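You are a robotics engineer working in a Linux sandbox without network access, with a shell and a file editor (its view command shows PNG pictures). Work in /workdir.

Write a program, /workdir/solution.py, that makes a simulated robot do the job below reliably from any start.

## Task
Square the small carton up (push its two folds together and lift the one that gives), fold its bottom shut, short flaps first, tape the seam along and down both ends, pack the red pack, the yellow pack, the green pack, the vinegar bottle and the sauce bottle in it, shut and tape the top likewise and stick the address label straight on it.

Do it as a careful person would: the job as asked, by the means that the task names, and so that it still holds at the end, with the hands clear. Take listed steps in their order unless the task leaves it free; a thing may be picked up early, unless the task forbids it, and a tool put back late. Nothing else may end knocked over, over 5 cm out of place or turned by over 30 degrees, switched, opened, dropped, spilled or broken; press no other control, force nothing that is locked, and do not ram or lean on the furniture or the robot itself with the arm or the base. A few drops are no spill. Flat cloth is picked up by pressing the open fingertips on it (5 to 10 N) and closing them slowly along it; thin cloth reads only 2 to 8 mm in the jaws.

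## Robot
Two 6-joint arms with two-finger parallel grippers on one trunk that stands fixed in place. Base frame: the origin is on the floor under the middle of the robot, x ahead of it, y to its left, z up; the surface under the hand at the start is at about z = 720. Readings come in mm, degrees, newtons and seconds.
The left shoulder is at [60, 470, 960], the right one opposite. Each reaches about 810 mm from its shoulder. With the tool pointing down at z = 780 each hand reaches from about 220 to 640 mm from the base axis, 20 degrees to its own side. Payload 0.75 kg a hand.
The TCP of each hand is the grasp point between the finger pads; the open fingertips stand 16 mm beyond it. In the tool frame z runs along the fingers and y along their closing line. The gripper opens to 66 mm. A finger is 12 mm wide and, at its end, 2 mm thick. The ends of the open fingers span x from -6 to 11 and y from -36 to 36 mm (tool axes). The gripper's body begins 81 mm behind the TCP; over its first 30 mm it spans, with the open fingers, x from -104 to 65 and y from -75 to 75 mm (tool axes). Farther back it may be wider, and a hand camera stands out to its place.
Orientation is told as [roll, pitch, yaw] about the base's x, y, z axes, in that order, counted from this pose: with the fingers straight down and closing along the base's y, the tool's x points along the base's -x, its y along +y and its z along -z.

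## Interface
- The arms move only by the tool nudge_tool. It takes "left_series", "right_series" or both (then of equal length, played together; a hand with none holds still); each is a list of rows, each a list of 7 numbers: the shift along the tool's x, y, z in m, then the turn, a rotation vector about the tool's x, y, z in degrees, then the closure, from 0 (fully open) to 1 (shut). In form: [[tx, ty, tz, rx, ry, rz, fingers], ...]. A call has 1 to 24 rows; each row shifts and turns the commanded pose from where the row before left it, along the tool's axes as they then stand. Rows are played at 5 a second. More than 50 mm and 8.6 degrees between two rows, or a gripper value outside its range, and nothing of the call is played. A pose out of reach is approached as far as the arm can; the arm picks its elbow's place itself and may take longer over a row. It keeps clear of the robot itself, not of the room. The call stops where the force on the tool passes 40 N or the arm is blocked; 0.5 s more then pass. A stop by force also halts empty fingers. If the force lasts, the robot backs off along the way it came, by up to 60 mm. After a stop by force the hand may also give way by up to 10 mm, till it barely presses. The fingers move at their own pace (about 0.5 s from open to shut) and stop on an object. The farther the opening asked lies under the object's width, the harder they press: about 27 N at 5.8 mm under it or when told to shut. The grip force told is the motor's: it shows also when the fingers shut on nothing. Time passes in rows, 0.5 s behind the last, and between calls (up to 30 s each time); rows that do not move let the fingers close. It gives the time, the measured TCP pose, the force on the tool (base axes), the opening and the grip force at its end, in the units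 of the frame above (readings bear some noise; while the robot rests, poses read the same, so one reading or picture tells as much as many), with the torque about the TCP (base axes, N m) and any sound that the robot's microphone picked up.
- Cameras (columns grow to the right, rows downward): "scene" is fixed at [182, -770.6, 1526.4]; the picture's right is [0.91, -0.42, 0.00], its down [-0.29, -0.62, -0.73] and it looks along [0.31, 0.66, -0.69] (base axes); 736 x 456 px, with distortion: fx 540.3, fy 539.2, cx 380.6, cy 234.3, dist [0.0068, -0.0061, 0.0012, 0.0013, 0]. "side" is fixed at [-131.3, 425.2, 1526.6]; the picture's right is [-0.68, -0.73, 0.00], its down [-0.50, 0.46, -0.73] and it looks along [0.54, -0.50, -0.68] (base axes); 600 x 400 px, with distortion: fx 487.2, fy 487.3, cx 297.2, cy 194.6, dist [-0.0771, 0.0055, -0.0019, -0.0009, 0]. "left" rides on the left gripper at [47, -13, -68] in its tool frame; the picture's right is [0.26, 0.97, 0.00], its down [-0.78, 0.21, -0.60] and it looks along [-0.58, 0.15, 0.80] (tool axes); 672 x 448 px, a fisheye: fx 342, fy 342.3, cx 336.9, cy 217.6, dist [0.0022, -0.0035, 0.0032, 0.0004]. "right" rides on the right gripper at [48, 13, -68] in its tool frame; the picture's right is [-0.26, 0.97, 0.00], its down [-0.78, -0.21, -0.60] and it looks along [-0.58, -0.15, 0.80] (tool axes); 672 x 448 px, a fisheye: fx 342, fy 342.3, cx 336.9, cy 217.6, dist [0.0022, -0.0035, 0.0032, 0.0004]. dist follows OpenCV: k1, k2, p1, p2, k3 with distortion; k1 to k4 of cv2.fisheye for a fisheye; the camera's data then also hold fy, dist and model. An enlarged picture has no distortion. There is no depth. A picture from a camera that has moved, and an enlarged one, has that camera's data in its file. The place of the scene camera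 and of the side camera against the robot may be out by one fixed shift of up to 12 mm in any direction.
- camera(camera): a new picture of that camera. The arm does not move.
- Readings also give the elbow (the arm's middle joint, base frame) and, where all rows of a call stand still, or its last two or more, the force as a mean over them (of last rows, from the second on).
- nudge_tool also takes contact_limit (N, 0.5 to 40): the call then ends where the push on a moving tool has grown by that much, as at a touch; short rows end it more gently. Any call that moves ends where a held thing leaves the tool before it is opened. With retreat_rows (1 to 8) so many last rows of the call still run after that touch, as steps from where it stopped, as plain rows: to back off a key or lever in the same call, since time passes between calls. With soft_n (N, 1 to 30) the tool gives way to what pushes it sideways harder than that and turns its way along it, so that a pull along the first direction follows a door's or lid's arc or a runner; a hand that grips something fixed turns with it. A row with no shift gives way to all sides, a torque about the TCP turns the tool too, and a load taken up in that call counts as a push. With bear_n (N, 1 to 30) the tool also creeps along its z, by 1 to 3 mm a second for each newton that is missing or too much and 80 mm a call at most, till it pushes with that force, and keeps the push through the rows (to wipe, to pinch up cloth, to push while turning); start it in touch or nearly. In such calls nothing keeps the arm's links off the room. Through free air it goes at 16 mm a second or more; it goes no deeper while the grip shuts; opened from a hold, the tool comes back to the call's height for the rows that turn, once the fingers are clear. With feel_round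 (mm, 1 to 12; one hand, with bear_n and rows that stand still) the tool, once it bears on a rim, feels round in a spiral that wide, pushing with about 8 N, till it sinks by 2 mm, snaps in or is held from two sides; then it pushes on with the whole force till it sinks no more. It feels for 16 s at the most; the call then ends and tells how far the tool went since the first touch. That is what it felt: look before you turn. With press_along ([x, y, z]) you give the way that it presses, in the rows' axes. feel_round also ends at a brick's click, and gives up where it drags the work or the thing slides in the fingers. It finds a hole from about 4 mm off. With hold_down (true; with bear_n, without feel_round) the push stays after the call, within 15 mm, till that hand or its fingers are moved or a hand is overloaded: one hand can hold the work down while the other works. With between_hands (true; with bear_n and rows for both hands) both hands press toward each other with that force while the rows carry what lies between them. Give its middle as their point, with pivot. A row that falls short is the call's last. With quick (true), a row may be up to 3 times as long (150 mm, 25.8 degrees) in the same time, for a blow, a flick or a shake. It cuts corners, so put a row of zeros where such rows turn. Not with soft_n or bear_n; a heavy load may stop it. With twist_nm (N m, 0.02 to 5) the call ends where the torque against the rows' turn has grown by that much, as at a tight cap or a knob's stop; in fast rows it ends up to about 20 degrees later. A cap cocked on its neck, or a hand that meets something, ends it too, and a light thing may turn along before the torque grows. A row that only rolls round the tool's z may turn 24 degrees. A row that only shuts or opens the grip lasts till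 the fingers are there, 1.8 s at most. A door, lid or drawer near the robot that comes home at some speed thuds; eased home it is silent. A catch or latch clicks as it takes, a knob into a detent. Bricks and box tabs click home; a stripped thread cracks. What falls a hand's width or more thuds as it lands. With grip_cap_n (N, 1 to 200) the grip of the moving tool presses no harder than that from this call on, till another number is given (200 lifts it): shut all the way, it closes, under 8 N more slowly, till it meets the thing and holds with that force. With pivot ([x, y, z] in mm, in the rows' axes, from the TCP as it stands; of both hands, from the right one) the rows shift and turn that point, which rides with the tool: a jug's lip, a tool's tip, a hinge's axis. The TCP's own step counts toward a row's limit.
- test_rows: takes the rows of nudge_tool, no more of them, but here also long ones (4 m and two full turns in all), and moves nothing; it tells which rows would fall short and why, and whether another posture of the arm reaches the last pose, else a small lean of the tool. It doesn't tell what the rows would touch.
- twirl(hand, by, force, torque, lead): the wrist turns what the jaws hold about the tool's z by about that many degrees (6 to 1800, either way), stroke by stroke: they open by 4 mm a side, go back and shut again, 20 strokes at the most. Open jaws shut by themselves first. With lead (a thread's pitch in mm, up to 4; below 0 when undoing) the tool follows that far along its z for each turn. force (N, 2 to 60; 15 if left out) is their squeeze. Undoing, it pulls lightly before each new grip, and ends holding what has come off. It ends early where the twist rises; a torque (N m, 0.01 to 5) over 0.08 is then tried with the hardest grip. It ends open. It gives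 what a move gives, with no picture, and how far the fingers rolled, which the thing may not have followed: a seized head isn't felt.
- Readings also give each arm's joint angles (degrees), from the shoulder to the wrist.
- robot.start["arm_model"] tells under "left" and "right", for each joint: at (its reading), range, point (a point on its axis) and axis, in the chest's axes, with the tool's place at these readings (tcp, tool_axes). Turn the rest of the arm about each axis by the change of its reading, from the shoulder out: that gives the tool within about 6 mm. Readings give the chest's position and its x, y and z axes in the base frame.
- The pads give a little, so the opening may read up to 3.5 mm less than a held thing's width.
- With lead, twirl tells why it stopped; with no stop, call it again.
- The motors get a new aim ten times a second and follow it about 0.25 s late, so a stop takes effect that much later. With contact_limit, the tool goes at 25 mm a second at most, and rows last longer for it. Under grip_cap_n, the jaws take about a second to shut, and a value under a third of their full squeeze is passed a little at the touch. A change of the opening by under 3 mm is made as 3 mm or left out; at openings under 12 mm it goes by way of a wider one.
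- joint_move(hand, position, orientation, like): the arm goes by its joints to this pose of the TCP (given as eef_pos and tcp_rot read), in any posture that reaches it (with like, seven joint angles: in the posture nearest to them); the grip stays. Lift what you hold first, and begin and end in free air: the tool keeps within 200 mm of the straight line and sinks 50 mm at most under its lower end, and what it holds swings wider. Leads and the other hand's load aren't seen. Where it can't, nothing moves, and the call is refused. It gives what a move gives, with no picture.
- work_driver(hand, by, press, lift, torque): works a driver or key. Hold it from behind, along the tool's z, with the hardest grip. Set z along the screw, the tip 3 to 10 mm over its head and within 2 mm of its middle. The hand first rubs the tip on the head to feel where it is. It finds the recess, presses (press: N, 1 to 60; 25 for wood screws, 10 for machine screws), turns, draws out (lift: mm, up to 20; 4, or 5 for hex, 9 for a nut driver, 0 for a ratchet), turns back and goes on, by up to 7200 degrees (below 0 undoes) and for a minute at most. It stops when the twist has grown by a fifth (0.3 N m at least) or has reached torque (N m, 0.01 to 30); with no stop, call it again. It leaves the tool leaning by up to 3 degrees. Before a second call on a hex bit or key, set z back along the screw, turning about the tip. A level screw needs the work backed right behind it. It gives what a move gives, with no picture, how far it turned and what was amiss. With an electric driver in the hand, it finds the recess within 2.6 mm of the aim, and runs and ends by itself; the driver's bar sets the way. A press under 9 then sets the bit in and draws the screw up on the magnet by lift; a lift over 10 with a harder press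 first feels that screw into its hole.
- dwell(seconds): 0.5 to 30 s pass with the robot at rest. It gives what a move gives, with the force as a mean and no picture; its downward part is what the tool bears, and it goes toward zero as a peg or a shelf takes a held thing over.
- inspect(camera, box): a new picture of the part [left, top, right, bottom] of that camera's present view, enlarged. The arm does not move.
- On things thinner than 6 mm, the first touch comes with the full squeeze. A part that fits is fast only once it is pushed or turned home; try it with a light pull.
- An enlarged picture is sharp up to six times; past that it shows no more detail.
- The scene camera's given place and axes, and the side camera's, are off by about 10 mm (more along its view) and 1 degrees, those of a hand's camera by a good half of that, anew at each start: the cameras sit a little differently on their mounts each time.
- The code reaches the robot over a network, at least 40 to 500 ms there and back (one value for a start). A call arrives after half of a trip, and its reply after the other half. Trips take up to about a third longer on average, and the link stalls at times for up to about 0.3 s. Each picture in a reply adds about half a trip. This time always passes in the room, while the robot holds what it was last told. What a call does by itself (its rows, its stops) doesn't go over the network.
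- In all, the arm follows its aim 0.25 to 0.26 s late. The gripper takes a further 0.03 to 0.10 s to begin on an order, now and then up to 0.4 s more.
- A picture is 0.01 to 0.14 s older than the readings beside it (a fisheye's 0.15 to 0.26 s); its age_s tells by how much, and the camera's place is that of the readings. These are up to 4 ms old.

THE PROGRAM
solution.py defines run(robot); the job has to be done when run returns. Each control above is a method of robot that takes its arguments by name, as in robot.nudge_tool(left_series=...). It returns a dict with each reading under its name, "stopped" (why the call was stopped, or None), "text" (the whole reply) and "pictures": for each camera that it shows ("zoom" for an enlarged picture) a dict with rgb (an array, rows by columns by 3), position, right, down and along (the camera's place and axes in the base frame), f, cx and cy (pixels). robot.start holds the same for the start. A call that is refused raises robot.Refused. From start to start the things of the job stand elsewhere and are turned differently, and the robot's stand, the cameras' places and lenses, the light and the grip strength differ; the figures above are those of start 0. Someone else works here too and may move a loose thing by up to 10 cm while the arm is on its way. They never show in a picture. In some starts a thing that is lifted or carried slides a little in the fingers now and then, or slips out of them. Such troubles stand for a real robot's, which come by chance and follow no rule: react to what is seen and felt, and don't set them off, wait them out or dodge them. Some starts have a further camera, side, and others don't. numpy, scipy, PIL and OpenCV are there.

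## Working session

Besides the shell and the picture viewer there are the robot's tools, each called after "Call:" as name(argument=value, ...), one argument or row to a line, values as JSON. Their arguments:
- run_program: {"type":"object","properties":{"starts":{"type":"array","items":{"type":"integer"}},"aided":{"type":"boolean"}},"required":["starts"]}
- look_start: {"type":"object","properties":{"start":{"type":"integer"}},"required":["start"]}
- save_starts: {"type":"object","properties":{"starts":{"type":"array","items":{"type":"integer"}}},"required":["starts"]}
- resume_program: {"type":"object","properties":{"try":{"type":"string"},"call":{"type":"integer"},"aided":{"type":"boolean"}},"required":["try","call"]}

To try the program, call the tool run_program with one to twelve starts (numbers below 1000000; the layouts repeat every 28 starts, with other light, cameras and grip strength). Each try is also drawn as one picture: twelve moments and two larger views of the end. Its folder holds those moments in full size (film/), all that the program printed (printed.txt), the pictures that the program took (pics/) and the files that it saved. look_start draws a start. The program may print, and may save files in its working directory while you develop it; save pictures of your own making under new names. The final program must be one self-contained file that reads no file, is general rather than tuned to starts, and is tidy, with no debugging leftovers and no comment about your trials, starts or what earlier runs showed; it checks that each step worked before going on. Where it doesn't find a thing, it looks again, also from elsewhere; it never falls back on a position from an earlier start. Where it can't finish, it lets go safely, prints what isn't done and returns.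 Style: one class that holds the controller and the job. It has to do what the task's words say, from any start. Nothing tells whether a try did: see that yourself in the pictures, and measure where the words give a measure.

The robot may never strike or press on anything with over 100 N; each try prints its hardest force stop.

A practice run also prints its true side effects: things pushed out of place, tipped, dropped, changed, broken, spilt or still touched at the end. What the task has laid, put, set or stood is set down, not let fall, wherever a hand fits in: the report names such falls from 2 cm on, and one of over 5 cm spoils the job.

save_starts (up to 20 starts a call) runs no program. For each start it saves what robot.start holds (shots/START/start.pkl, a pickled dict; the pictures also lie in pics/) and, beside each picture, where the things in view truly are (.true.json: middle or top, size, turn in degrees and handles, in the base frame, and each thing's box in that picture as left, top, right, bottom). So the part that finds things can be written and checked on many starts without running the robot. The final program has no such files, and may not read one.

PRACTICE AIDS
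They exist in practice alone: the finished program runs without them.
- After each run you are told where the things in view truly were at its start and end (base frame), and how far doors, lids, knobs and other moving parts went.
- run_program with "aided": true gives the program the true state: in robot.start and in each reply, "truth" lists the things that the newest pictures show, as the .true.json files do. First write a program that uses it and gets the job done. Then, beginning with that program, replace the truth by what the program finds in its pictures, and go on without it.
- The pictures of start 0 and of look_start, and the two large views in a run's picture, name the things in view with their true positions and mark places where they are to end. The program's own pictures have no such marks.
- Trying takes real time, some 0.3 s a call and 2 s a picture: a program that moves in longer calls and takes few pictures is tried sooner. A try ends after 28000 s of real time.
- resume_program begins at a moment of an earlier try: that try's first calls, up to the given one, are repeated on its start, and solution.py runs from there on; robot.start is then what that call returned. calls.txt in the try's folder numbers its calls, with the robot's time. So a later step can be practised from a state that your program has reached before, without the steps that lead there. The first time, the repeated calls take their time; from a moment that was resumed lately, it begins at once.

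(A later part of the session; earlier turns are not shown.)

```bash
cd /workdir; cat src/m_control.py src/m_plan.py src/m_job.py src/m_pack.py
```

```text
    def __init__(self, robot):
        self.robot = robot
        self.reply = robot.start
        self.sounds = []
        self.zero = {h: np.zeros(6) for h in HANDS}
        self.mount = {h: np.eye(4) for h in HANDS}
        self.bias = {h: np.zeros(6) for h in HANDS}
        self.load = {h: (0.0, np.zeros(3)) for h in HANDS}
        self.opening = {h: OPENING for h in HANDS}
        self.held = {h: np.zeros((0, 3)) for h in HANDS}
        self.things, self.shapes = {}, dict(SHAPES)
        self.aim, self.surety, self.goal, self.sense, self.push = {}, {}, {}, {}, {}
        for hand in HANDS:
            self.restart(hand)

    # ------------------------------------------------------------------ arms

    def read_pose(self, hand):
        turn = Rotation.from_euler('xyz', self.reply[hand + '_tcp_rot'], degrees=True).as_matrix()
        return pose(self.reply[hand + '_eef_pos'], turn * [-1, 1, -1])

    def joints(self, hand):
        """True joint angles: the readings, sharpened by the pose reading, plus the zero errors."""
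        q = np.delete(np.array(self.reply[hand + '_joint angles'], float), 2)
        T, read = forward(hand, q), self.read_pose(hand)
        miss = np.r_[read[:3, 3] - T[:3, 3], rotvec(read[:3, :3] @ T[:3, :3].T)]
        J = jacobian(hand, q)
        return q + np.linalg.solve(J.T @ J + 0.05 * np.eye(6), J.T @ miss) + self.zero[hand]

    def tool(self, hand):
        return forward(hand, self.joints(hand))

    def wanted(self, hand):
        return forward(hand, self.goal[hand])

    def restart(self, hand):
        """Takes the measured pose as the commanded one, as the robot does after a stop."""
        self.aim[hand] = self.read_pose(hand)
        self.surety[hand] = np.diag([1e-4] * 3 + [0.02] * 3)
        self.goal[hand] = self.joints(hand)
        self.sense[hand] = np.zeros(6)
        self.push[hand] = NO_PUSH

    def give(self, hand, q, force, point):
        """Joint offsets at which the soft joints exert a force at a point of the tool."""
        J = np.degrees(jacobian(hand, q, place(forward(hand, q), point))[..., :3, :]) / 1000
        return np.degrees(np.einsum('...ij,...i->...j', J, force) / STIFFNESS)

    def shortfall(self, hand, directions):
        """The added force that would take out what the tool lags along some directions."""
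        q, point, D = self.goal[hand], self.push[hand][1], np.atleast_2d(directions)
        lag = place(self.wanted(hand), point) - place(self.tool(hand), point)
        softness = D @ jacobian(hand, q, place(self.wanted(hand), point))[:3] @ self.give(hand, q, D, point).T
        return np.linalg.solve(softness, D @ lag) @ D

    def bearable(self, push):
        """Pushes scaled down alike, so that no command lies too far beyond its tool."""
        far = max(length(jacobian(h, self.goal[h])[:3] @ self.give(h, self.goal[h], *p)) for h, p in push.items())
        return {h: (force * min(1, 50 / max(far, 1)), point) for h, (force, point) in push.items()}

    def commands(self, hand, path, push, free):
        """Joint commands that make up for dead band, sag, load and the push along a path."""
        last, sense, senses = self.joints(hand) if free else self.goal[hand], self.sense[hand], []
        for q in path:
            sense, last = np.clip(sense + (q - last) / 0.15, -1, 1), q
            senses.append(sense)
        k = np.arange(1, len(path) + 1)[:, None] / len(path)
        weight, middle = self.load[hand]
        before = self.give(hand, path, *self.push[hand])
        offset = before + k * (self.give(hand, path, *push) - before) + self.give(hand, path, weight * Z, middle)
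        self.goal[hand], self.sense[hand], self.push[hand] = path[-1], sense, push
        return path + DEAD_BAND * senses - sag(hand, path) - self.bias[hand] - self.zero[hand] + offset

    def drive(self, paths, opening=None, push=None, free=False, **options):
        """Plays joint paths of equal length. Openings and pushes are reached at the end.

        Returns False if the robot stopped early. In free air the arms learn their steady error.
        """
        opening, push, rows = opening or {}, self.bearable(push) if push else {}, {}
        aims, widths = {}, {}
        for hand, path in paths.items():
            path = np.array(path, float)
            if np.isnan(path).any():
                raise Trouble(f'a pose is out of the {hand} arm\'s reach')
            command = self.commands(hand, path, push.get(hand, self.push[hand]), free)
            aims[hand] = np.concatenate([[self.aim[hand]], forward(hand, np.clip(command, LOW + 0.3, HIGH - 0.3))])
            widths[hand] = np.broadcast_to(opening.get(hand, self.opening[hand]), len(path))
        sizes = np.max([np.maximum(d / 49, a / 8.4) for T in aims.values() for d, a in [gap(T[:-1], T[1:])]], axis=0)
        parts = np.maximum(np.ceil(sizes), 1).astype(int)
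        for hand, T in aims.items():
            T = aims[hand] = np.concatenate([T[:1]] + [between(a, b, n) for a, b, n in zip(T, T[1:], parts)])
            steps = inv(T[:-1]) @ T[1:]
            widths[hand] = np.repeat(widths[hand], parts)
            closure = np.clip(1 - widths[hand] / OPENING, 0, 1)
            rows[hand] = np.column_stack([steps[:, :3, 3] / 1000, rotvec(steps[:, :3, :3]), closure])
        for first in range(0, parts.sum(), 24):
            last = min(first + 24, parts.sum())
            self.take(self.robot.nudge_tool(**{h + '_series': r[first:last].tolist() for h, r in rows.items()},
                                            **options))
            for hand in paths:
                self.aim[hand], self.opening[hand] = aims[hand][last], widths[hand][last - 1]
            if self.reply['stopped'] or any('approached' in key for key in self.reply):
                for hand in paths:
                    self.restart(hand)
                return False
        for hand in paths if free else ():
            self.learn(hand)
        return True

    def learn(self, hand):
        """Explains what a free arm misses its goal by: first as an error in the record of the commanded pose
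        (rows are relative, so a wrong beginning stays), the rest as a steady error of each joint."""
        q = self.goal[hand]
        miss = self.joints(hand) - q
        if np.abs(miss).max() < 2.5 and abs(q[4]) > 12:
            effect = inv(jacobian(hand, q, np.zeros(3)))
            self.surety[hand] = 0.9 * self.surety[hand] + effect.T @ effect
            step = np.linalg.solve(self.surety[hand], effect.T @ (miss + self.bias[hand]))
            self.aim[hand] = pose(step[:3], rot(step[3:])) @ self.aim[hand]
            self.bias[hand] = self.bias[hand] + 0.4 * (miss - effect @ step)

    def take(self, reply):
        self.reply = reply
        self.sounds += [line for line in reply['text'].split('\n') if line.startswith('heard')]

    def follow(self, poses, **options):
        """Plays tool poses, one row each."""
        return self.drive({h: inverse(h, np.array(T), np.sign(self.goal[h][4])) for h, T in poses.items()}, **options)

    def move(self, targets, step=30.0, rows=1, **options):
        """Moves the tools straight to their targets, at most `step` mm a row."""
        gaps = [gap(self.wanted(h), T) for h, T in targets.items()]
        rows = max(rows, *(int(np.ceil(max(d / step, a / 5.5))) for d, a in gaps))
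        return self.follow({h: between(self.wanted(h), T, rows) for h, T in targets.items()}, **options)

    def shift(self, shifts, **options):
        return self.move({h: pose(v) @ self.wanted(h) for h, v in shifts.items()}, **options)

    def swing(self, postures, free=True, **options):
        """Moves the arms straight in joint space."""
        rows = 2
        for hand, q in postures.items():
            T = forward(hand, np.linspace(self.goal[hand], q, 21))
            d, a = gap(T[:-1], T[1:])
            rows = max(rows, int(np.ceil(20 * max(d.max() / 38, a.max() / 6.8))))
        paths = {h: np.linspace(self.goal[h], q, rows + 1)[1:] for h, q in postures.items()}
        return self.drive(paths, free=free, **options)
    # ------------------------------------------------------------------ getting about

    def obstacles(self, *but):
        """Blocks for the furniture and for all known things but the named ones."""
        blocks = [ROBOT_STAND, FAR_SIDE] + ([] if 'table' in but else [TABLE_TOP])
        return blocks + [block(T, *self.shapes[name]) for name, T in self.things.items() if name not in but]

    def clearance(self, paths, blocks):
        """Least room along joint paths, at each step, to the blocks and between the arms."""
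        rooms = [apart(*(paths.get(h, self.goal[h]) for h in HANDS)) - 5]
        for hand, q in paths.items():
            points = np.concatenate([hand_points(self.opening[hand]), self.held[hand]])
            forearm = arm_balls(hand, q)[0][..., 5:10, :]
            rooms += [distance(place(forward(hand, q), points), blocks), distance(forearm, blocks) - 42]
        return np.min(rooms, axis=0)

    def raised(self, hand, q, height):
        """A posture above the given one, drawn toward the shoulder as far as the reach needs."""
        T = forward(hand, q)
        back = unit([60 - T[0, 3], 470 * SIDE[hand] - T[1, 3], 0])
        for pull in range(0, 160, 20):
            high = inverse(hand, pose(height * Z + pull * back) @ T, np.sign(q[4]))
            if joint_room(high[None]) > 4:
                return high
        return q

    def route(self, postures, blocks):
        """The roomiest of a few ways through joint space, as a list of postures for all the hands."""
        best = (-np.inf, None)
        for first, rest, last in itertools.product((0, 70, 160), (False, True), (0, 70, 160)):
            stops = [{h: self.goal[h] for h in postures}]
            stops += [{h: self.raised(h, self.goal[h], first) for h in postures}] if first else []
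            stops += [{h: REST for h in postures}] if rest else []
            stops += [{h: self.raised(h, q, last) for h, q in postures.items()}] if last else []
            stops += [postures]
            room = self.clearance({h: np.concatenate([np.linspace(a[h], b[h], 16) for a, b in zip(stops, stops[1:])])
                                   for h in postures}, blocks)
            needed = np.minimum(25, np.minimum(room[0] + np.arange(len(room)), room[-1] + np.arange(len(room))[::-1]))
            score = min((room - needed).min(), -4) - 0.5 * len(stops) - 0.6 * rest
            if score > best[0]:
                best = (score, stops[1:], room.min() - min(room[0], room[-1], 8))
            if score >= -5:
                break
        return best[1] if best[2] > -3 else None

    def travel(self, targets, opening=None):
        """Brings hands to poses or postures by a clear way."""
        postures = {h: np.asarray(T, float) if np.ndim(T) == 1 else inverse(h, T) for h, T in targets.items()}
        if np.isnan(list(postures.values())).any():
            raise Trouble('a place is out of reach')
        stops = self.route(postures, self.obstacles())
        if stops is None and len(postures) > 1:
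            return [self.travel({h: q}, opening) for h, q in
                    sorted(postures.items(), key=lambda item: self.route(dict([item]), self.obstacles()) is None)]
        if stops is None:
            raise Trouble('no clear way for the ' + next(iter(postures)) + ' arm')
        for stop in stops:
            if not self.swing(stop, opening=opening if stop is stops[-1] else None):
                raise Trouble('an arm was stopped on its way')

    def settle(self, targets, tolerance=1.0, tries=3):
        """Moves in free air, then takes out what the readings show to be left."""
        self.move(targets, step=12, free=True)
        for _ in range(tries):
            off = {h: T for h, T in targets.items() if gap(self.tool(h), T)[0] > tolerance}
            if not off:
                break
            self.move(off, free=True)

    def rest(self, *hands):
        self.travel({h: REST for h in hands or HANDS}, opening={h: OPENING for h in hands or HANDS
                                                                if not len(self.held[h])})
    # ------------------------------------------------------------------ the job

    def survey(self):
        """Looks over the table with both hand cameras and calibrates the arms from the pictures."""
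        views = []
        for postures in SURVEY:
            self.swing(dict(zip(HANDS, np.array(postures, float))))
            self.drive({h: [self.goal[h]] * 2 for h in HANDS})
            views += [self.view_of(h, self.robot.camera(camera=h)['pictures'][h]) for h in HANDS]
        if self.calibrate(views) < 200:
            raise Trouble('the cameras show too little to calibrate the arms')
        return views
    # ------------------------------------------------------------------ packing

    def stow_poses(self, name, side):
        """A thing's pose at its place in the box's level frame, and the tool's pose in the thing's frame.

        The gripper is nearly as long as the box and wider than it. So the outer things are set down a
        little aslant, and the hand leans till its camera's bracket clears the flap.
        """
        u, w, lean = STOWAGE[name]
        stand = pose((u, w * side, -65), rot(Y, -8 * np.sign(u)) @ rot(Z, -90 * np.sign(w) * side))
        return stand, pose((0, 0, self.shapes[name][0][2] - 4), axes(-Z - X * tan(lean), x=X))

    @staticmethod
    def box_walls(box):
        """Blocks for the walls and standing flaps of the open box."""
        return ([block(box, (220, 4, 215), (0, w, 36)) for w in (-75, 75)]
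                + [block(box, (4, 150, 211), (u, 0, 34)) for u in (-110, 110)])
```

```bash
cd /workdir; cat src/m_square.py src/m_carry.py
```

```text
    # ------------------------------------------------------------------ squaring up

    @staticmethod
    def fold_touch(hand, style, angle, out=0.0, up=0.0):
        """Fingertip and tool pose, in the flat carton's frame, on a fold when the walls stand at an angle.

        Only a fingertip's very edge can start a fold, since a flat face clamps its two layers. The left
        hand backs the lower layer with a corner, turned aside so that its other finger clears the rising wall.
        The style is the place along the folds, the left fold's travel, and which way round the hand is.
        """
        offset, travel, side = style
        angle = np.asarray(angle, float)
        zero = np.zeros(angle.shape)
        start = travel * (1 - cos(np.minimum(angle, 90))) - 185
        if hand == 'left':
            turn, lean, back = (np.interp(angle, [0, 22, 45, 65, 90], v) for v in
                                ([55, 55, 78, 85, 85], [30, 30, 22, 15, 12], [0, 0, 14, 30, 48]))
            tip = np.array([-2, -33.0 * side, 16])
            R = rot(Y, -back) @ rot(Z, side * turn) @ rot(Y, -lean) @ axes(-Z, y=X * side)
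            point = [start - out, offset + zero, 1 + 15 * sin(back) + up]
        else:
            lean, tip = np.interp(angle, [0, 20, 60, 90], [10, 14, 14, 8]), np.array([3, 33.0 * side, 16])
            R = rot(Y, lean) @ axes(-Z, y=X * side)
            point = [start + 220 + 150 * cos(angle) + out, offset + zero, 3.7 + 150 * sin(angle) + up]
        return tip, touching(np.stack(point, axis=-1), R, tip)

    def plan_squaring(self):
        """Where the flat carton has to lie, and how each hand is to touch its fold, for both hands to fit."""
        flat, blocks = self.things['flat carton'], self.obstacles('flat carton', 'table')
        moves = np.array(list(itertools.product(range(-80, 21, 20), range(-80, 61, 20), range(-18, 19, 6))))
        places = flat @ pose(moves * [1, 1, 0], rot(Z, moves[:, 2]))
        halfway = flat @ pose(moves * [0.5, 0.5, 0], rot(Z, moves[:, 2] / 2))
        rim = block_points((-185, 185), (-143, 143), (5, 6), 20)
        free = np.minimum(distance(place(places, rim), blocks), distance(place(halfway, rim), blocks) + 4)
        effort = length(moves * [1, 1, 3]) / 25 + 6 * moves.any(1)
        angles, best = np.array([2, 2, 22, 45, 65, 90, 135]), (-np.inf,)
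        for travel, offset in itertools.product((150, 110, 75), (0, -25, 25, -45, 45)):
            cost = effort + abs(offset) / 12 + (150 - travel) / 40
            worth = np.flatnonzero(((free > 9) | ~moves.any(1)) & (20 - cost > best[0]))
            room = distance(place(places[worth], along([[(travel - 295, w, 106) for w in (-143, 143)]], 20)[0]), blocks)
            sides = {}
            for hand in HANDS:
                paths = [self.fold_touch(hand, (offset, travel, side), angles, up=80 * np.eye(7)[0])[1] for side in (1, -1)]
                scores = ease(hand, places[worth, None, None] @ paths, hand_points(OPENING, 8), blocks)
                room, sides[hand] = np.minimum(room, scores.max(1)), 1 - 2 * scores.argmax(1)
            for k, score in enumerate(np.minimum(room, 20) - cost[worth]):
                if score > best[0]:
                    best = (score, room[k], places[worth[k]], {h: (offset, travel, sides[h][k]) for h in HANDS})
        return best[1:]

    def slide_carton(self, target):
        """Presses on the flat carton with both hands and draws it to another place."""
        flat, blocks = self.things['flat carton'], self.obstacles('flat carton', 'table')
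        way = np.concatenate([[pose(50 * Z) @ flat, flat], between(flat, target, 12), [pose(50 * Z) @ target]])
        paths = {}
        for hand in HANDS:
            s = SIDE[hand]
            presses = [touching((-s * u, w, 10), axes(-Z + s * X * tan(lean), y=Y * flip), TIP) for lean in (0, 18, 32)
                       for u, w in ((100, 0), (130, -30), (70, -30), (130, -90)) for flip in (1, -1)]
            options = way @ np.array(presses)[:, None]
            paths[hand] = options[np.minimum(ease(hand, options, hand_points(OPENING, 8), blocks), 25).argmax()]
        self.travel({h: paths[h][0] for h in HANDS}, opening={h: OPENING for h in HANDS})
        self.move({h: pose(6 * Z) @ paths[h][1] for h in HANDS}, step=15, free=True)
        self.move({h: paths[h][1] for h in HANDS}, rows=3, push={h: (-9 * Z, TIP) for h in HANDS})
        drag = {h: 5 * unit(paths[h][-2, :3, 3] - paths[h][1, :3, 3]) for h in HANDS}
        self.follow({h: paths[h][2:5] for h in HANDS}, push={h: (drag[h] - 9 * Z, TIP) for h in HANDS})
        self.follow({h: paths[h][5:-1] for h in HANDS})
        self.move({h: paths[h][-2] for h in HANDS}, rows=2, push={h: (-6 * Z, TIP) for h in HANDS})
        self.move({h: paths[h][-1] for h in HANDS}, step=12, push={h: NO_PUSH for h in HANDS})
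        self.things['flat carton'] = target

    def open_sleeve(self, styles, height):
        """Pushes the folds together, lifts the right one and works the creases. False if it stays flat."""
        flat = self.things['flat carton']
        u, tips, level_of = flat[:3, 0], {h: self.fold_touch(h, styles[h], 0)[0] for h in HANDS}, {}

        def at(angle, out=0.0, up=0.0, hands=HANDS):
            return {h: flat @ self.fold_touch(h, styles[h], angle, out, up + level_of.get(h, 0))[1] for h in hands}

        def squeeze(force):
            return {h: (force * (SIDE[h] * u - 0.17 * Z * (h == 'left' and force > 9)), tips[h]) for h in HANDS}

        def tip(hand):
            return place(inv(flat) @ self.tool(hand), tips[hand])

        self.travel(at(2, 9, 80), opening={h: OPENING for h in HANDS})
        self.settle(at(2, 9, 25))
        self.settle(at(2, 9, 6))
        self.move({**at(2, 9, -5, ['left']), **at(2, 9, -13, ['right'])}, step=4)
        level_of = {'left': tip('left')[2] - 1, 'right': tip('right')[2] + height}
        self.move(at(2, 9, 7), free=True)
        self.settle({**at(2, 7, 1.5, ['left']), **at(2, 7, 0, ['right'])}, tolerance=0.7)
        self.move(at(2), rows=4, push=squeeze(2))
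        self.note('touch')
        self.move(at(2), rows=3, push=squeeze(10))
        self.note(2)
        self.move(at(8), rows=4)
        self.move(at(8), rows=4, push=squeeze(26))
        self.note(8)
        for angle, force in ((15, 26), (24, 22), (34, 15)):
            self.move(at(angle), rows=5, push=squeeze(force))
            self.note(angle)
            if not -15 < length(tip('right') - tip('left')) - 220 - 150 * cos(angle) < 15:
                self.move(at(4, 9, 60), rows=8, step=8, push={h: NO_PUSH for h in HANDS})
                return False
        for angle, force in ((46, 9), (60, 5), (74, 3), (88, 2)):
            self.move(at(angle), rows=5, step=8, push=squeeze(force))
            self.note(angle)
        self.move(at(88, 0, -6, ['right']), rows=4, push={'right': (-2 * u - 7 * Z, tips['right'])})
        self.move(at(88, 25, 20, ['left']), step=12, push={'left': NO_PUSH})
        self.move(at(60, 10, 190, ['left']))
        self.move(at(60, 60, 230, ['left']))
        self.follow(at(np.linspace(92, 137, 14), 0, -2, ['right']), push={'right': (-u - 3 * Z, tips['right'])})
        self.note(135)
        self.take(self.robot.dwell(seconds=9))
        self.follow(at(np.arange(135, 89, -5), 5, 4, ['right']), push={'right': NO_PUSH})
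        self.move(at(90, 22, 14, ['right']), step=10)
        self.move(at(90, 22, 70, ['right']))
        del self.things['flat carton']
        self.things['box'] = flat @ pose((styles['left'][1] - 75, 0, 76.6), rot(X, -90))
        return True
    # ------------------------------------------------------------------ carrying the box between the hands

    def box_level(self):
        """The level frame in the box's middle."""
        box = self.things['box']
        return level(*box[:3, 3], yaw_of(box))

    def shape_end(self, height):
        """Notes how far the box's upper end now stands above its middle."""
        (long, wide, tall), (_, _, middle) = self.shapes['box']
        up = np.sign(self.things['box'][2, 2])
        depth = tall / 2 - up * middle
        self.shapes['box'] = ((long, wide, height + depth), (0, 0, up * (height - depth) / 2))

    def box_points(self, spacing):
        size, middle = np.array(self.shapes['box'])
        return block_points(*np.column_stack([middle - size / 2, middle + size / 2]), spacing)

    def box_way(self, box, goal, turn, n):
        """Level frames and box poses on the way to (x, y, yaw), rolled about u by `turn`, just clear of the table."""
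        k = np.r_[0, np.linspace(0, 1, n), 1]
        start = np.r_[box[:2, 3], yaw_of(box)]
        track = start + np.outer(k, np.array(goal) - start)
        frames = pose(track * [1, 1, 0], rot(Z, track[:, 2]))
        turns = rot(X, turn * k) @ rot(Z, -start[2]) @ box[:3, :3]
        depth = -(self.box_points(999) @ np.swapaxes(turns, 1, 2))[..., 2].min(1)
        frames[:, 2, 3] = TABLE + depth + np.r_[0, [16] * n, 0]
        return frames, frames @ pose(R=turns), k

    @staticmethod
    def end_touch(hand, grip, turn, k):
        """Tool poses in the box's level frame for a hand that presses on an end wall while the box rolls."""
        lean, first, last = grip[:3]
        inward, rise = SIDE[hand] * X, 30 * (Z + (turn != 0) * rot(X, -turn) @ Z) + (hand == 'right') * 3 * Z
        R = rot(X, first + (last - first) * k) @ axes(sin(lean) * inward - cos(lean) * Z, x=-inward)
        return touching(rot(X, turn * k) @ rise - 113.5 * inward, R, END_TIP)

    def plan_carry(self, box, goal, turn):
        """The room that there is for a carry, and the best grips.

        The left hand rolls the box on two fingertips, set aslant so that they also keep it square; the
        right one is a pivot. Both lean far out, where their rubber pads touch the card. A grip is the
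        lean, the slant at the beginning and at the end, and the wrist's bend.
        """
        frames, boxes, k = self.box_way(box, goal, turn, 7)
        room = distance(place(boxes, self.box_points(30)), self.obstacles('box', 'table'))[1:].min() + 5
        slants = itertools.product((0, -30, 25), repeat=2) if turn else [(a, a) for a in (0, 20, -20, 35)]
        choices = {'left': [(lean, slant - turn / 2, slant + turn / 2) for lean in (65, 58)
                            for slant in (-15, 0, -30, 15, -45)],
                   'right': [(lean, *slant) for slant in slants for lean in (58, 64, 54)]}
        grips, own, blocks = {}, block(np.eye(4), *self.shapes['box']), self.obstacles('box')
        self.dbg={'box':round(room)}
        for hand in HANDS if room > 0 else ():
            tools = frames @ np.array([self.end_touch(hand, grip, turn, k) for grip in choices[hand]])
            points = hand_points(0 if turn and hand == 'right' else OPENING, 30)
            clear = pose(-20 * SIDE[hand] * frames[[0, -1], :3, 0] + 40 * Z) @ tools[:, [0, -1]]
            paths = np.concatenate([clear[:, :1], tools, clear[:, 1:]], axis=1)
            scores = np.minimum([ease(hand, paths, points, blocks, bend) for bend in (1, -1)],
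                                distance(place((inv(boxes) @ tools)[:, 1::3], points), [own]).min(1) + 20).T
            self.dbg[hand]=round(scores.max())
            best = np.minimum(scores, 22).argmax()
            grips[hand], room = (*choices[hand][best // 2], 1 - 2 * (best % 2)), min(room, scores.max())
        return room, grips

    def carry(self, goal, turn):
        """Takes the box between the hands, rolls it and sets it down at (x, y, yaw)."""
        room, grips = self.plan_carry(self.things['box'], goal, turn)
        print('carry', goal, turn, round(room), grips)
        if room < 2:
            raise Trouble('there is no room to turn the carton')
        frames, boxes, k = self.box_way(self.things['box'], goal, turn, 25 if turn else 13)
        tools = {h: frames @ self.end_touch(h, grips[h], turn, k) for h in HANDS}

        def at(i, out=0.0, up=0.0):
            return {h: pose(up * Z - out * SIDE[h] * frames[i, :3, 0]) @ tools[h][i] for h in HANDS}

        def squeeze(i, force):
            return {h: (SIDE[h] * force * frames[i, :3, 0], END_TIP) for h in HANDS}

        self.travel({h: inverse(h, T, grips[h][3]) for h, T in at(0, 20, 40).items()}, opening={'left': OPENING, 'right': 0 if turn else OPENING})
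        self.move(at(0, 20), free=True)
        self.settle(at(0, 8))
        self.move(at(0), rows=3, push=squeeze(0, 2))
        self.move(at(0), rows=4, push=squeeze(0, 14))
        self.note('squeezed')
        self.move(at(1, up=4), rows=4)
        self.note('lifted')
        for i in range(2, len(k) - 1, 6):
            self.follow({h: pose(4 * Z) @ tools[h][i:i + 6] for h in HANDS}, push=squeeze(i + 5, 14))
            self.note(i, frame=frames[i + 5])
        self.move(at(-1, up=-2), rows=6)
        self.note('down', frame=frames[-1])
        self.move(at(-1), rows=4, push=squeeze(-1, 0))
        self.move(at(-1, 20), step=7)
        self.move(at(-1, 20, 40), free=True)
        self.things['box'] = boxes[-1]

    def roll_box(self, turn, goal):
        """Brings the box to (x, y, yaw), rolled by a quarter or half turn, with a stop on the way where that helps."""
        box = self.things['box']
        if abs(turn) < 180 and self.plan_carry(box, goal, turn)[0] > 12:
            return self.carry(goal, turn)
        best, middle = (-np.inf,), (box[:2, 3] + goal[:2]) / 2
        stops = [np.r_[middle + (dx, dy), yaw] for dx in (0, 35, -30) for yaw in (-65, -50, -80) for dy in (0, 40, -40)]
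        for stop, turns in itertools.product(stops, ((90, 90), (-90, -90)) if abs(turn) == 180 else ((turn, 0), (0, turn))):
            room = self.plan_carry(box, stop, turns[0])[0]
            if room > best[0]:
                room = min(room, self.plan_carry(self.box_way(box, stop, turns[0], 2)[1][-1], goal, turns[1])[0])
            if room > best[0]:
                best = (room, stop, turns)
            if room > 20:
                break
        self.carry(best[1], best[2][0])
        self.carry(goal, best[2][1])
```

```bash
cd /workdir; cat src/m_flaps.py src/m_tape.py; cat dv.py
```

```text
    # ------------------------------------------------------------------ folding the flaps

    @staticmethod
    def flap_touch(hinge, inward, R, tip, angle, radius):
        """Tool pose that puts a fingertip on a flap folded by an angle, that fingertip, and the way it pushes."""
        radial, normal = sin(angle) * inward + cos(angle) * Z, cos(angle) * inward - sin(angle) * Z
        return touching(hinge + radius * radial - 2 * normal, R, tip), tip, normal

    def short_touch(self, hand, angle):
        s = SIDE[hand]
        R = axes(-Z + s * X * tan(25) - s * Y * tan(8), y=-X)
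        return self.flap_touch(np.array([-110 * s, 0, 64]), s * X, R, (3, 18 * s, 16), angle, 56 - angle / 45)

    def long_touch(self, hand, angle, opening=36):
        s = SIDE[hand]
        R = axes(-Z - s * Y * tan(22) + s * X * tan(32), y=s * Y)
        return self.flap_touch(np.array([-18 * s, 75 * s, 68]), -s * Y, R, (3, opening / 2, 16), angle, 59 - angle / 13)

    @staticmethod
    def straddle(hand, roll):
        """A hand across a long flap's end: one finger lies on the short flap, the other rolls over the long one."""
        across = sin(roll) * np.array([-sin(29), 0, cos(29)]) - cos(roll) * Y
        T = touching((75, -42, 63), axes((-cos(29), 0, -sin(29)), y=across), (3, -34, 16))
        return pose(R=rot(Z, 180 * (hand == 'left'))) @ T

    def flap_strokes(self, hand):
        """The poses that a hand goes through in folding the flaps, stroke by stroke."""
        return [[self.short_touch(hand, a)[0] for a in (-12, 45, 98)],
                [pose(90 * Z) @ self.straddle(hand, 35), *(self.straddle(hand, roll) for roll in (35, 65, 95)),
                 self.straddle(hand, 62) @ pose(-80 * Z)],
                [pose(55 * Z) @ self.long_touch(hand, 8)[0], *(self.long_touch(hand, a)[0] for a in (8, 45, 90))]]

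    def come_down(self, targets, height, opening):
        """Brings hands to poses in free air from straight above."""
        above = {h: pose(height * Z) @ T for h, T in targets.items()}
        self.travel(above, opening=dict.fromkeys(targets, opening))
        self.settle(above, tolerance=2)
        self.settle(targets, tolerance=2)

    def fold_short_flaps(self, box):
        """Both hands crease a short flap each."""
        self.come_down({h: box @ self.short_touch(h, -12)[0] for h in HANDS}, 50, 36)
        for angle in (-4, 4, 12, 20, 28, 36, 44, 52, 60, 75, 90, 97):
            touches = {h: self.short_touch(h, angle) for h in HANDS}
            force = np.interp(angle, [0, 15, 90], [0, 6, 4])
            self.move({h: box @ t[0] for h, t in touches.items()}, rows=3,
                      push={h: (force * box[:3, :3] @ t[2], t[1]) for h, t in touches.items()})
        self.note('short', frame=box)
        self.move({h: box @ self.short_touch(h, 45)[0] for h in HANDS}, step=10, push=dict.fromkeys(HANDS, NO_PUSH))
        self.move({h: box @ pose((-25 * SIDE[h], 0, 70)) @ self.short_touch(h, 20)[0] for h in HANDS},
                  opening=dict.fromkeys(HANDS, OPENING), free=True)

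    def start_long_flaps(self, box):
        """The hands hold the short flaps down from the ends and roll the long ones half over them."""
        self.come_down({h: pose(32 * Z) @ box @ self.straddle(h, 35) for h in HANDS}, 60, OPENING)
        self.move({h: box @ self.straddle(h, 35) for h in HANDS}, rows=7, push=dict.fromkeys(HANDS, (-13 * Z, TIP)))
        for roll in (50, 62, 72, 82, 89, 95):
            inward = np.interp(roll, [50, 85], [0, 3.5]) * box[:3, 1]
            self.move({h: box @ self.straddle(h, roll) for h in HANDS}, rows=4,
                      push={h: (-SIDE[h] * inward - 14 * Z, TIP) for h in HANDS})
            if roll>70: self.note(('roll',roll), frame=box)

    def leave_straddle(self, box, hand, roll):
        self.move({hand: box @ self.straddle(hand, roll)}, rows=5, push={hand: (-6 * Z, TIP)})
        self.move({hand: pose(4 * Z) @ box @ self.straddle(hand, roll)}, rows=3, push={hand: NO_PUSH})
        self.move({hand: self.wanted(hand) @ pose(-80 * Z)}, step=10)
        self.shift({hand: 50 * Z}, free=True)

    def fold_long_flap(self, box, hand):
        """Folds a long flap flat and stays on it. The pad bears down along the flap, so that the box stays."""
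        self.come_down({hand: box @ self.long_touch(hand, 8)[0]}, 55, 36)
        angle, extra = 14.0, 0.0
        for _ in range(20):
            angle = min(angle + 9, 90)
            T, tip, normal = self.long_touch(hand, angle)
            normal = box[:3, :3] @ normal
            force = np.interp(angle, [22, 48], [0, 8]) + extra
            down = min(0.6, tan(90 - angle)) * np.cross(SIDE[hand] * box[:3, 0], normal)
            self.move({hand: box @ T}, rows=3, push={hand: (force * (normal + down), tip)})
            at = place(inv(box) @ self.tool(hand), tip)
            reached = atan(75 - SIDE[hand] * at[1], at[2] - 68) + 2
            extra = np.clip(extra + 0.7 * self.shortfall(hand, normal) @ normal, -4, 7)
            self.note(('long', round(angle), round(reached), round(extra)), [hand], frame=box)
            if reached > 82:
                break
            angle = min(angle, reached + 2)
        else:
            raise Trouble('a long flap does not fold')
        self.follow({hand: [box @ self.long_touch(hand, 90, width)[0] for width in (30, 24, 18, 12, 12)]},
                    opening={hand: [30, 24, 18, 12, 12]}, push={hand: (-17 * Z, TIP)})

    def fold_flaps(self):
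        """Folds the upper flaps, short ones first, and creases them.

        A long flap jams on short ones that have sprung back, so these are held down till it lies over them.
        One hand always holds the box down while the other folds.
        """
        box = self.box_level()
        self.fold_short_flaps(box)
        self.start_long_flaps(box)
        for hand in HANDS:
            self.leave_straddle(box, hand, 62)
            self.note('out', frame=box)
            self.fold_long_flap(box, hand)
            self.note('flat', frame=box)
        for angle, force in ((75, 5), (60, 1), (42, 0)):
            touches = {h: self.long_touch(h, angle, 12) for h in HANDS}
            self.move({h: box @ t[0] for h, t in touches.items()}, rows=4,
                      push={h: (-force * Z, t[1]) for h, t in touches.items()})
            self.note(angle, frame=box)
        self.move({h: self.wanted(h) @ pose(-60 * Z) for h in HANDS}, free=True)
        self.shape_end(122)

    @staticmethod
    def hold_touch(angle, u=-30):
        """The left hand with a fingertip on each long flap."""
        return touching((u, 0, 70 + 54 * cos(angle)), axes(-Z + X * tan(42), x=-X), (9, 0, 16))

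    def shut_flaps(self, box):
        """The left hand presses both long flaps shut and stays on them."""
        self.come_down({'left': pose(12 * Z) @ box @ self.hold_touch(42)}, 40, OPENING)
        for angle, force in ((50, 2), (58, 7), (66, 11), (75, 14), (85, 17), (90, 20)):
            self.move({'left': box @ self.hold_touch(angle)}, rows=3, push={'left': (-force * Z, TIP)},
                      opening={'left': min(OPENING, 150 - 108 * sin(angle))})
        self.shape_end(72)
    # ------------------------------------------------------------------ taping

    @staticmethod
    def gun_grip(lean):
        """Tool pose in the gun's frame. The gun's weight turns it in the jaws till its tail rests on the hand."""
        return pose((-42, -14, 25), axes((sin(lean), 0, -cos(lean)), y=-Y))

    @staticmethod
    def gun_on_box(way):
        """Poses of the gun in the box's level frame along rows of the roller's way."""
        way = np.asarray(way, float)
        return touching(np.outer(way[:, 0], X) + np.outer(way[:, 1], Z), rot(Y, way[:, 2]) @ rot(X, 90), ROLLER)

    @staticmethod
    def side_hold():
        """The left hand on the far flap, clear of the gun."""
        inward = rot(Z, -58) @ X
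        return touching((-15, 58, 70), axes(inward * tan(53) - Z, x=inward), END_TIP)

    def take_gun(self):
        """Picks the gun up with the right hand and returns the tool's pose in the gun's frame."""
        gun = self.things['gun']
        self.come_down({'right': gun @ self.gun_grip(48)}, 70, OPENING)
        self.drive({'right': [self.goal['right']] * 5}, opening={'right': 0})
        grip = self.gun_grip(52)
        self.load['right'] = (3.7, place(inv(grip), (30, -5, 29)))
        self.shift({'right': 40 * Z}, step=6)
        self.shift({'right': 60 * Z}, step=15)
        self.held['right'] = place(inv(grip), GUN_POINTS)
        del self.things['gun']
        return grip

    def return_gun(self, home, grip):
        self.travel({'right': pose(90 * Z) @ home @ grip})
        self.settle({'right': pose(12 * Z) @ home @ grip}, tolerance=2)
        self.move({'right': home @ grip}, rows=4)
        self.load['right'], self.held['right'] = (0.0, np.zeros(3)), np.zeros((0, 3))
        self.move({'right': home @ grip}, rows=2)
        self.drive({'right': [self.goal['right']] * 4}, opening={'right': OPENING})
        self.shift({'right': 70 * Z}, step=15)
        self.things['gun'] = home

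    def roll_tape(self, box, grip, way, offset=np.zeros(3)):
        """Runs the roller along part of its way, while the left hand takes half of its thrust.

        Where the roller sinks in farther than planned, the way is shifted, so that the push stays the same.
        """
        roller = pose(place(inv(grip), ROLLER))
        for stop in way:
            force, gun = box[:3, :3] @ [stop[3], 0, stop[4]], box @ self.gun_on_box([stop])[0]
            target = pose(offset + GUN_GIVE * (force @ gun[:3, 1]) * gun[:3, 1]) @ gun @ grip @ roller
            start = self.wanted('right') @ roller
            rows = max(3, int(gap(start, target)[0] / (7 if force.any() else 20)))
            self.follow({'right': between(start, target, rows) @ inv(roller), 'left': [self.wanted('left')] * rows},
                        push={'right': (force, roller[:3, 3]), 'left': (-20 * Z - force * [0.5, 0.5, 0], TIP)})
            if length(force) > 5 and stop[0] != -122:
                sunk = (self.tool('right') @ roller - target)[:3, 3] @ unit(force)
                offset = limited(offset + 0.7 * sunk * unit(force), 16)
            self.gunnote((stop.round().astype(int), (box[:3,:3].T@offset).round()), box, grip)
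        return offset

    def tape_seam(self):
        """Holds the long flaps shut and tapes up one end, along the seam and down the other end."""
        home = self.things['gun']
        grip = self.take_gun()
        box = self.box_level()
        self.gunnote('taken', box, grip)
        self.shut_flaps(box)
        self.travel({'right': box @ self.gun_on_box(TAPE_WAY)[0] @ grip})
        offset = self.roll_tape(box, grip, TAPE_WAY[1:12])
        self.shift({'left': 8 * Z}, rows=4, push={'left': NO_PUSH})
        self.shift({'left': 30 * Z}, opening={'left': 16})
        self.travel({'left': pose(35 * Z) @ box @ self.side_hold()})
        self.move({'left': box @ self.side_hold()}, rows=5)
        self.move({'left': box @ self.side_hold()}, rows=3, push={'left': (-20 * Z, TIP)})
        self.roll_tape(box, grip, TAPE_WAY[12:], offset)
        self.shift({'right': box[:3, :3] @ (0, -80, 60)}, step=15)
        self.gunnote('away', box, grip)
        self.shift({'left': 8 * Z}, rows=4, push={'left': NO_PUSH})
        self.shift({'left': 50 * Z})
        self.rest('left')
        for T in self.gun_on_box([(-130, 125, 30), (0, 140, 65), (120, 140, 82)]):
            self.move({'right': box @ pose(-70 * Y) @ T @ grip}, free=True)
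        self.return_gun(home, grip)
"""Dev harness around job.Packer (not part of the final program)."""
import sys,pickle,os,time,traceback
import numpy as np
np.set_printoptions(precision=1,suppress=True,linewidth=170)
import job
from job import *
def tolog(): sys.stdout=open('log.txt','w',buffering=1)
class Spy:
    """wraps the robot: counts calls, keeps truths"""
    def __init__(s,robot,n=0):
        s.r=robot; s.start=robot.start; s.Refused=robot.Refused; s.T={}; s.n=n; s.note(robot.start)
    def note(s,r):
        s.last=r
        for t in r.get('truth',[]): s.T[t['name']]=t
    def __getattr__(s,k):
        f=getattr(s.r,k)
        def g(**a):
            r=f(**a); s.n+=1; s.note(r)
            if r.get('stopped'): print('   STOP',r['stopped'][:140])
            for key in r:
                if 'approached' in key: print('   SHORT',key,r[key])
            return r
        return g
def ncalls(robot): return robot.n
def handcam(h):
    s=SIDE[h]; return pose([47,-13*s,-68],np.column_stack([unit([.26*s,.97,0]),unit([-.78,.21*s,-.6]),unit([-.58,.15*s,.8])]))
def view(h,eye,target,roll=0,up=16):
    C=handcam(h); ca=rot(Y,up)@C[:3,2]; d=unit(np.array(target,float)-eye)
    R=axes(d,x=rot(d,roll)@-X)@axes(ca,x=X).T
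    return pose(np.array(eye,float)-R@C[:3,3],R)
def lv(t,z=TABLE): return level(t['centre'][0],t['centre'][1],z,t['yaw'])
def world(T):
    W={'flat carton':lv(T['small carton'])@pose((75,0,0))}
    for n in PACKS+BOTTLES: W[n]=lv(T[n],726)
    W['tray']=lv(T['yellow pack'])@pose((40,0,0)); W['label']=lv(T['address label'],795); W['feeder']=lv(T['address label'])@pose((0,26,0))
    W['gun']=lv(T['red tape gun']) if 'red tape gun' in T else level(W['feeder'][0,3]+20,W['feeder'][1,3]-160,TABLE,12)
    return W
MOCK=bool(os.environ.get('MOCK'))
class Dev(Packer):
    def __init__(s,robot,state=None):
        Packer.__init__(s,Spy(robot))
        if state:
            d=pickle.load(open(state,'rb')); s.robot.T={**d.pop('_T'),**s.robot.T}; s.robot.n=d.pop('_n'); s.__dict__.update(d)
    def save(s,name):
        d={k:v for k,v in s.__dict__.items() if k not in('robot',)}; d['reply']={k:v for k,v in s.reply.items() if k not in('pictures','truth')}
        pickle.dump(dict(d,_T=s.robot.T,_n=s.robot.n),open(name+'.pkl','wb')); print('SAVED',name,'call',s.robot.n,'t',round(s.reply['t']))
    def carton(s):
        T={t['name']:t for t in s.robot.last.get('truth',[])}; sh=lambda n:''.join(w[0] for w in n.split()[2:])
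        c=T.get('small carton'); return ' '.join(f"{sh(n)}:{t['now']:.0f}" for n,t in sorted(T.items()) if 'now' in t and 'carton' in n and abs(t['now'])>.5 and sh(n)!='bw')+(f" c{[int(x) for x in c['centre']]} {c['yaw']:.0f} {c['tilt']}" if c else '')
    def note(s,tag,hands=HANDS,frame=None):
        F=frame if frame is not None else s.things.get('box',s.things.get('flat carton',np.eye(4))); R=F[:3,:3].T
        print(tag,f"t{s.reply['t']:.0f}",*[f"{h[0]} e{R@(s.tool(h)-s.wanted(h))[:3,3]} F{(R@s.reply[h+'_force']).round().astype(int)}" for h in hands],'|',s.carton(),*s.sounds); s.sounds=[]
    def survey(s):
        if MOCK: s.swing({h:np.array(q,float) for h,q in zip(HANDS,SURVEY[-1])}); return []
        V=Packer.survey(s); pickle.dump((s.zero,s.mount,V,dict(s.robot.T)),open('survey.pkl','wb')); print('zero',*[s.zero[h] for h in HANDS]); return V
    def gunnote(s,tag,box,grip):
        s.peek('side' if 'side' in s.robot.start['pictures'] else 'scene'); T={t['name']:t for t in s.robot.last.get('truth',[])}; g=T.get('red tape gun'); t=s.tool('right'); R=box[:3,:3].T
        print(*(tag if isinstance(tag,tuple) else [tag]),f"t{s.reply['t']:.0f} roller",place(inv(box)@t@inv(grip),ROLLER),'F',(R@s.reply['right_force']).round().astype(int),'w',s.reply['right_width'],*(['gun',R@(g['centre']-place(t@inv(grip),(0,0,29))),g['tilt']] if g else []),'|',s.carton()[-36:],*s.sounds); s.sounds=[]
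    def peek(s,c='scene'): s.robot.camera(camera=c)
    def truebox(s,adopt=True):
        if MOCK: return
        s.peek(); c=s.robot.T['small carton']; B=s.things['box']; R=rot(Z,wrap(c['yaw']-yaw_of(B),180))@B[:3,:3]; N=pose(np.array(c['centre'])-75*R[:,1],R)
        print('box at',N[:3,3],round(yaw_of(N)),'off by',(inv(s.box_level())@N)[:3,3],round(yaw_of(N)-yaw_of(B)),'|',s.carton())
        if adopt: s.things['box']=N
def guard(f):
    def run(robot):
        if not MOCK: tolog()
        try: f(robot)
        except Exception: traceback.print_exc(file=sys.stdout)
    return run
def fixedpix(pic,P):
    d=np.array(P,float)-pic['position']; z=d@pic['along']; return np.array([pic['cx']+pic['f']*(d@pic['right'])/z,pic['cy']+pic['f']*(d@pic['down'])/z]),z
def zoomat(p,cam,P,r):
    pic=p.robot.start.get('pictures',{}).get(cam) or p.__dict__.setdefault('cams',{}).get(cam)
    if pic is None: pic=p.cams[cam]=p.robot.camera(camera=cam)['pictures'][cam]
    (x,y),z=fixedpix(pic,P); k=r*pic['f']/z; H,W=pic['rgb'].shape[:2]
    p.robot.inspect(camera=cam,box=[int(max(0,x-k*1.3)),int(max(0,y-k)),int(min(W,x+k*1.3)),int(min(H,y+k))])
```

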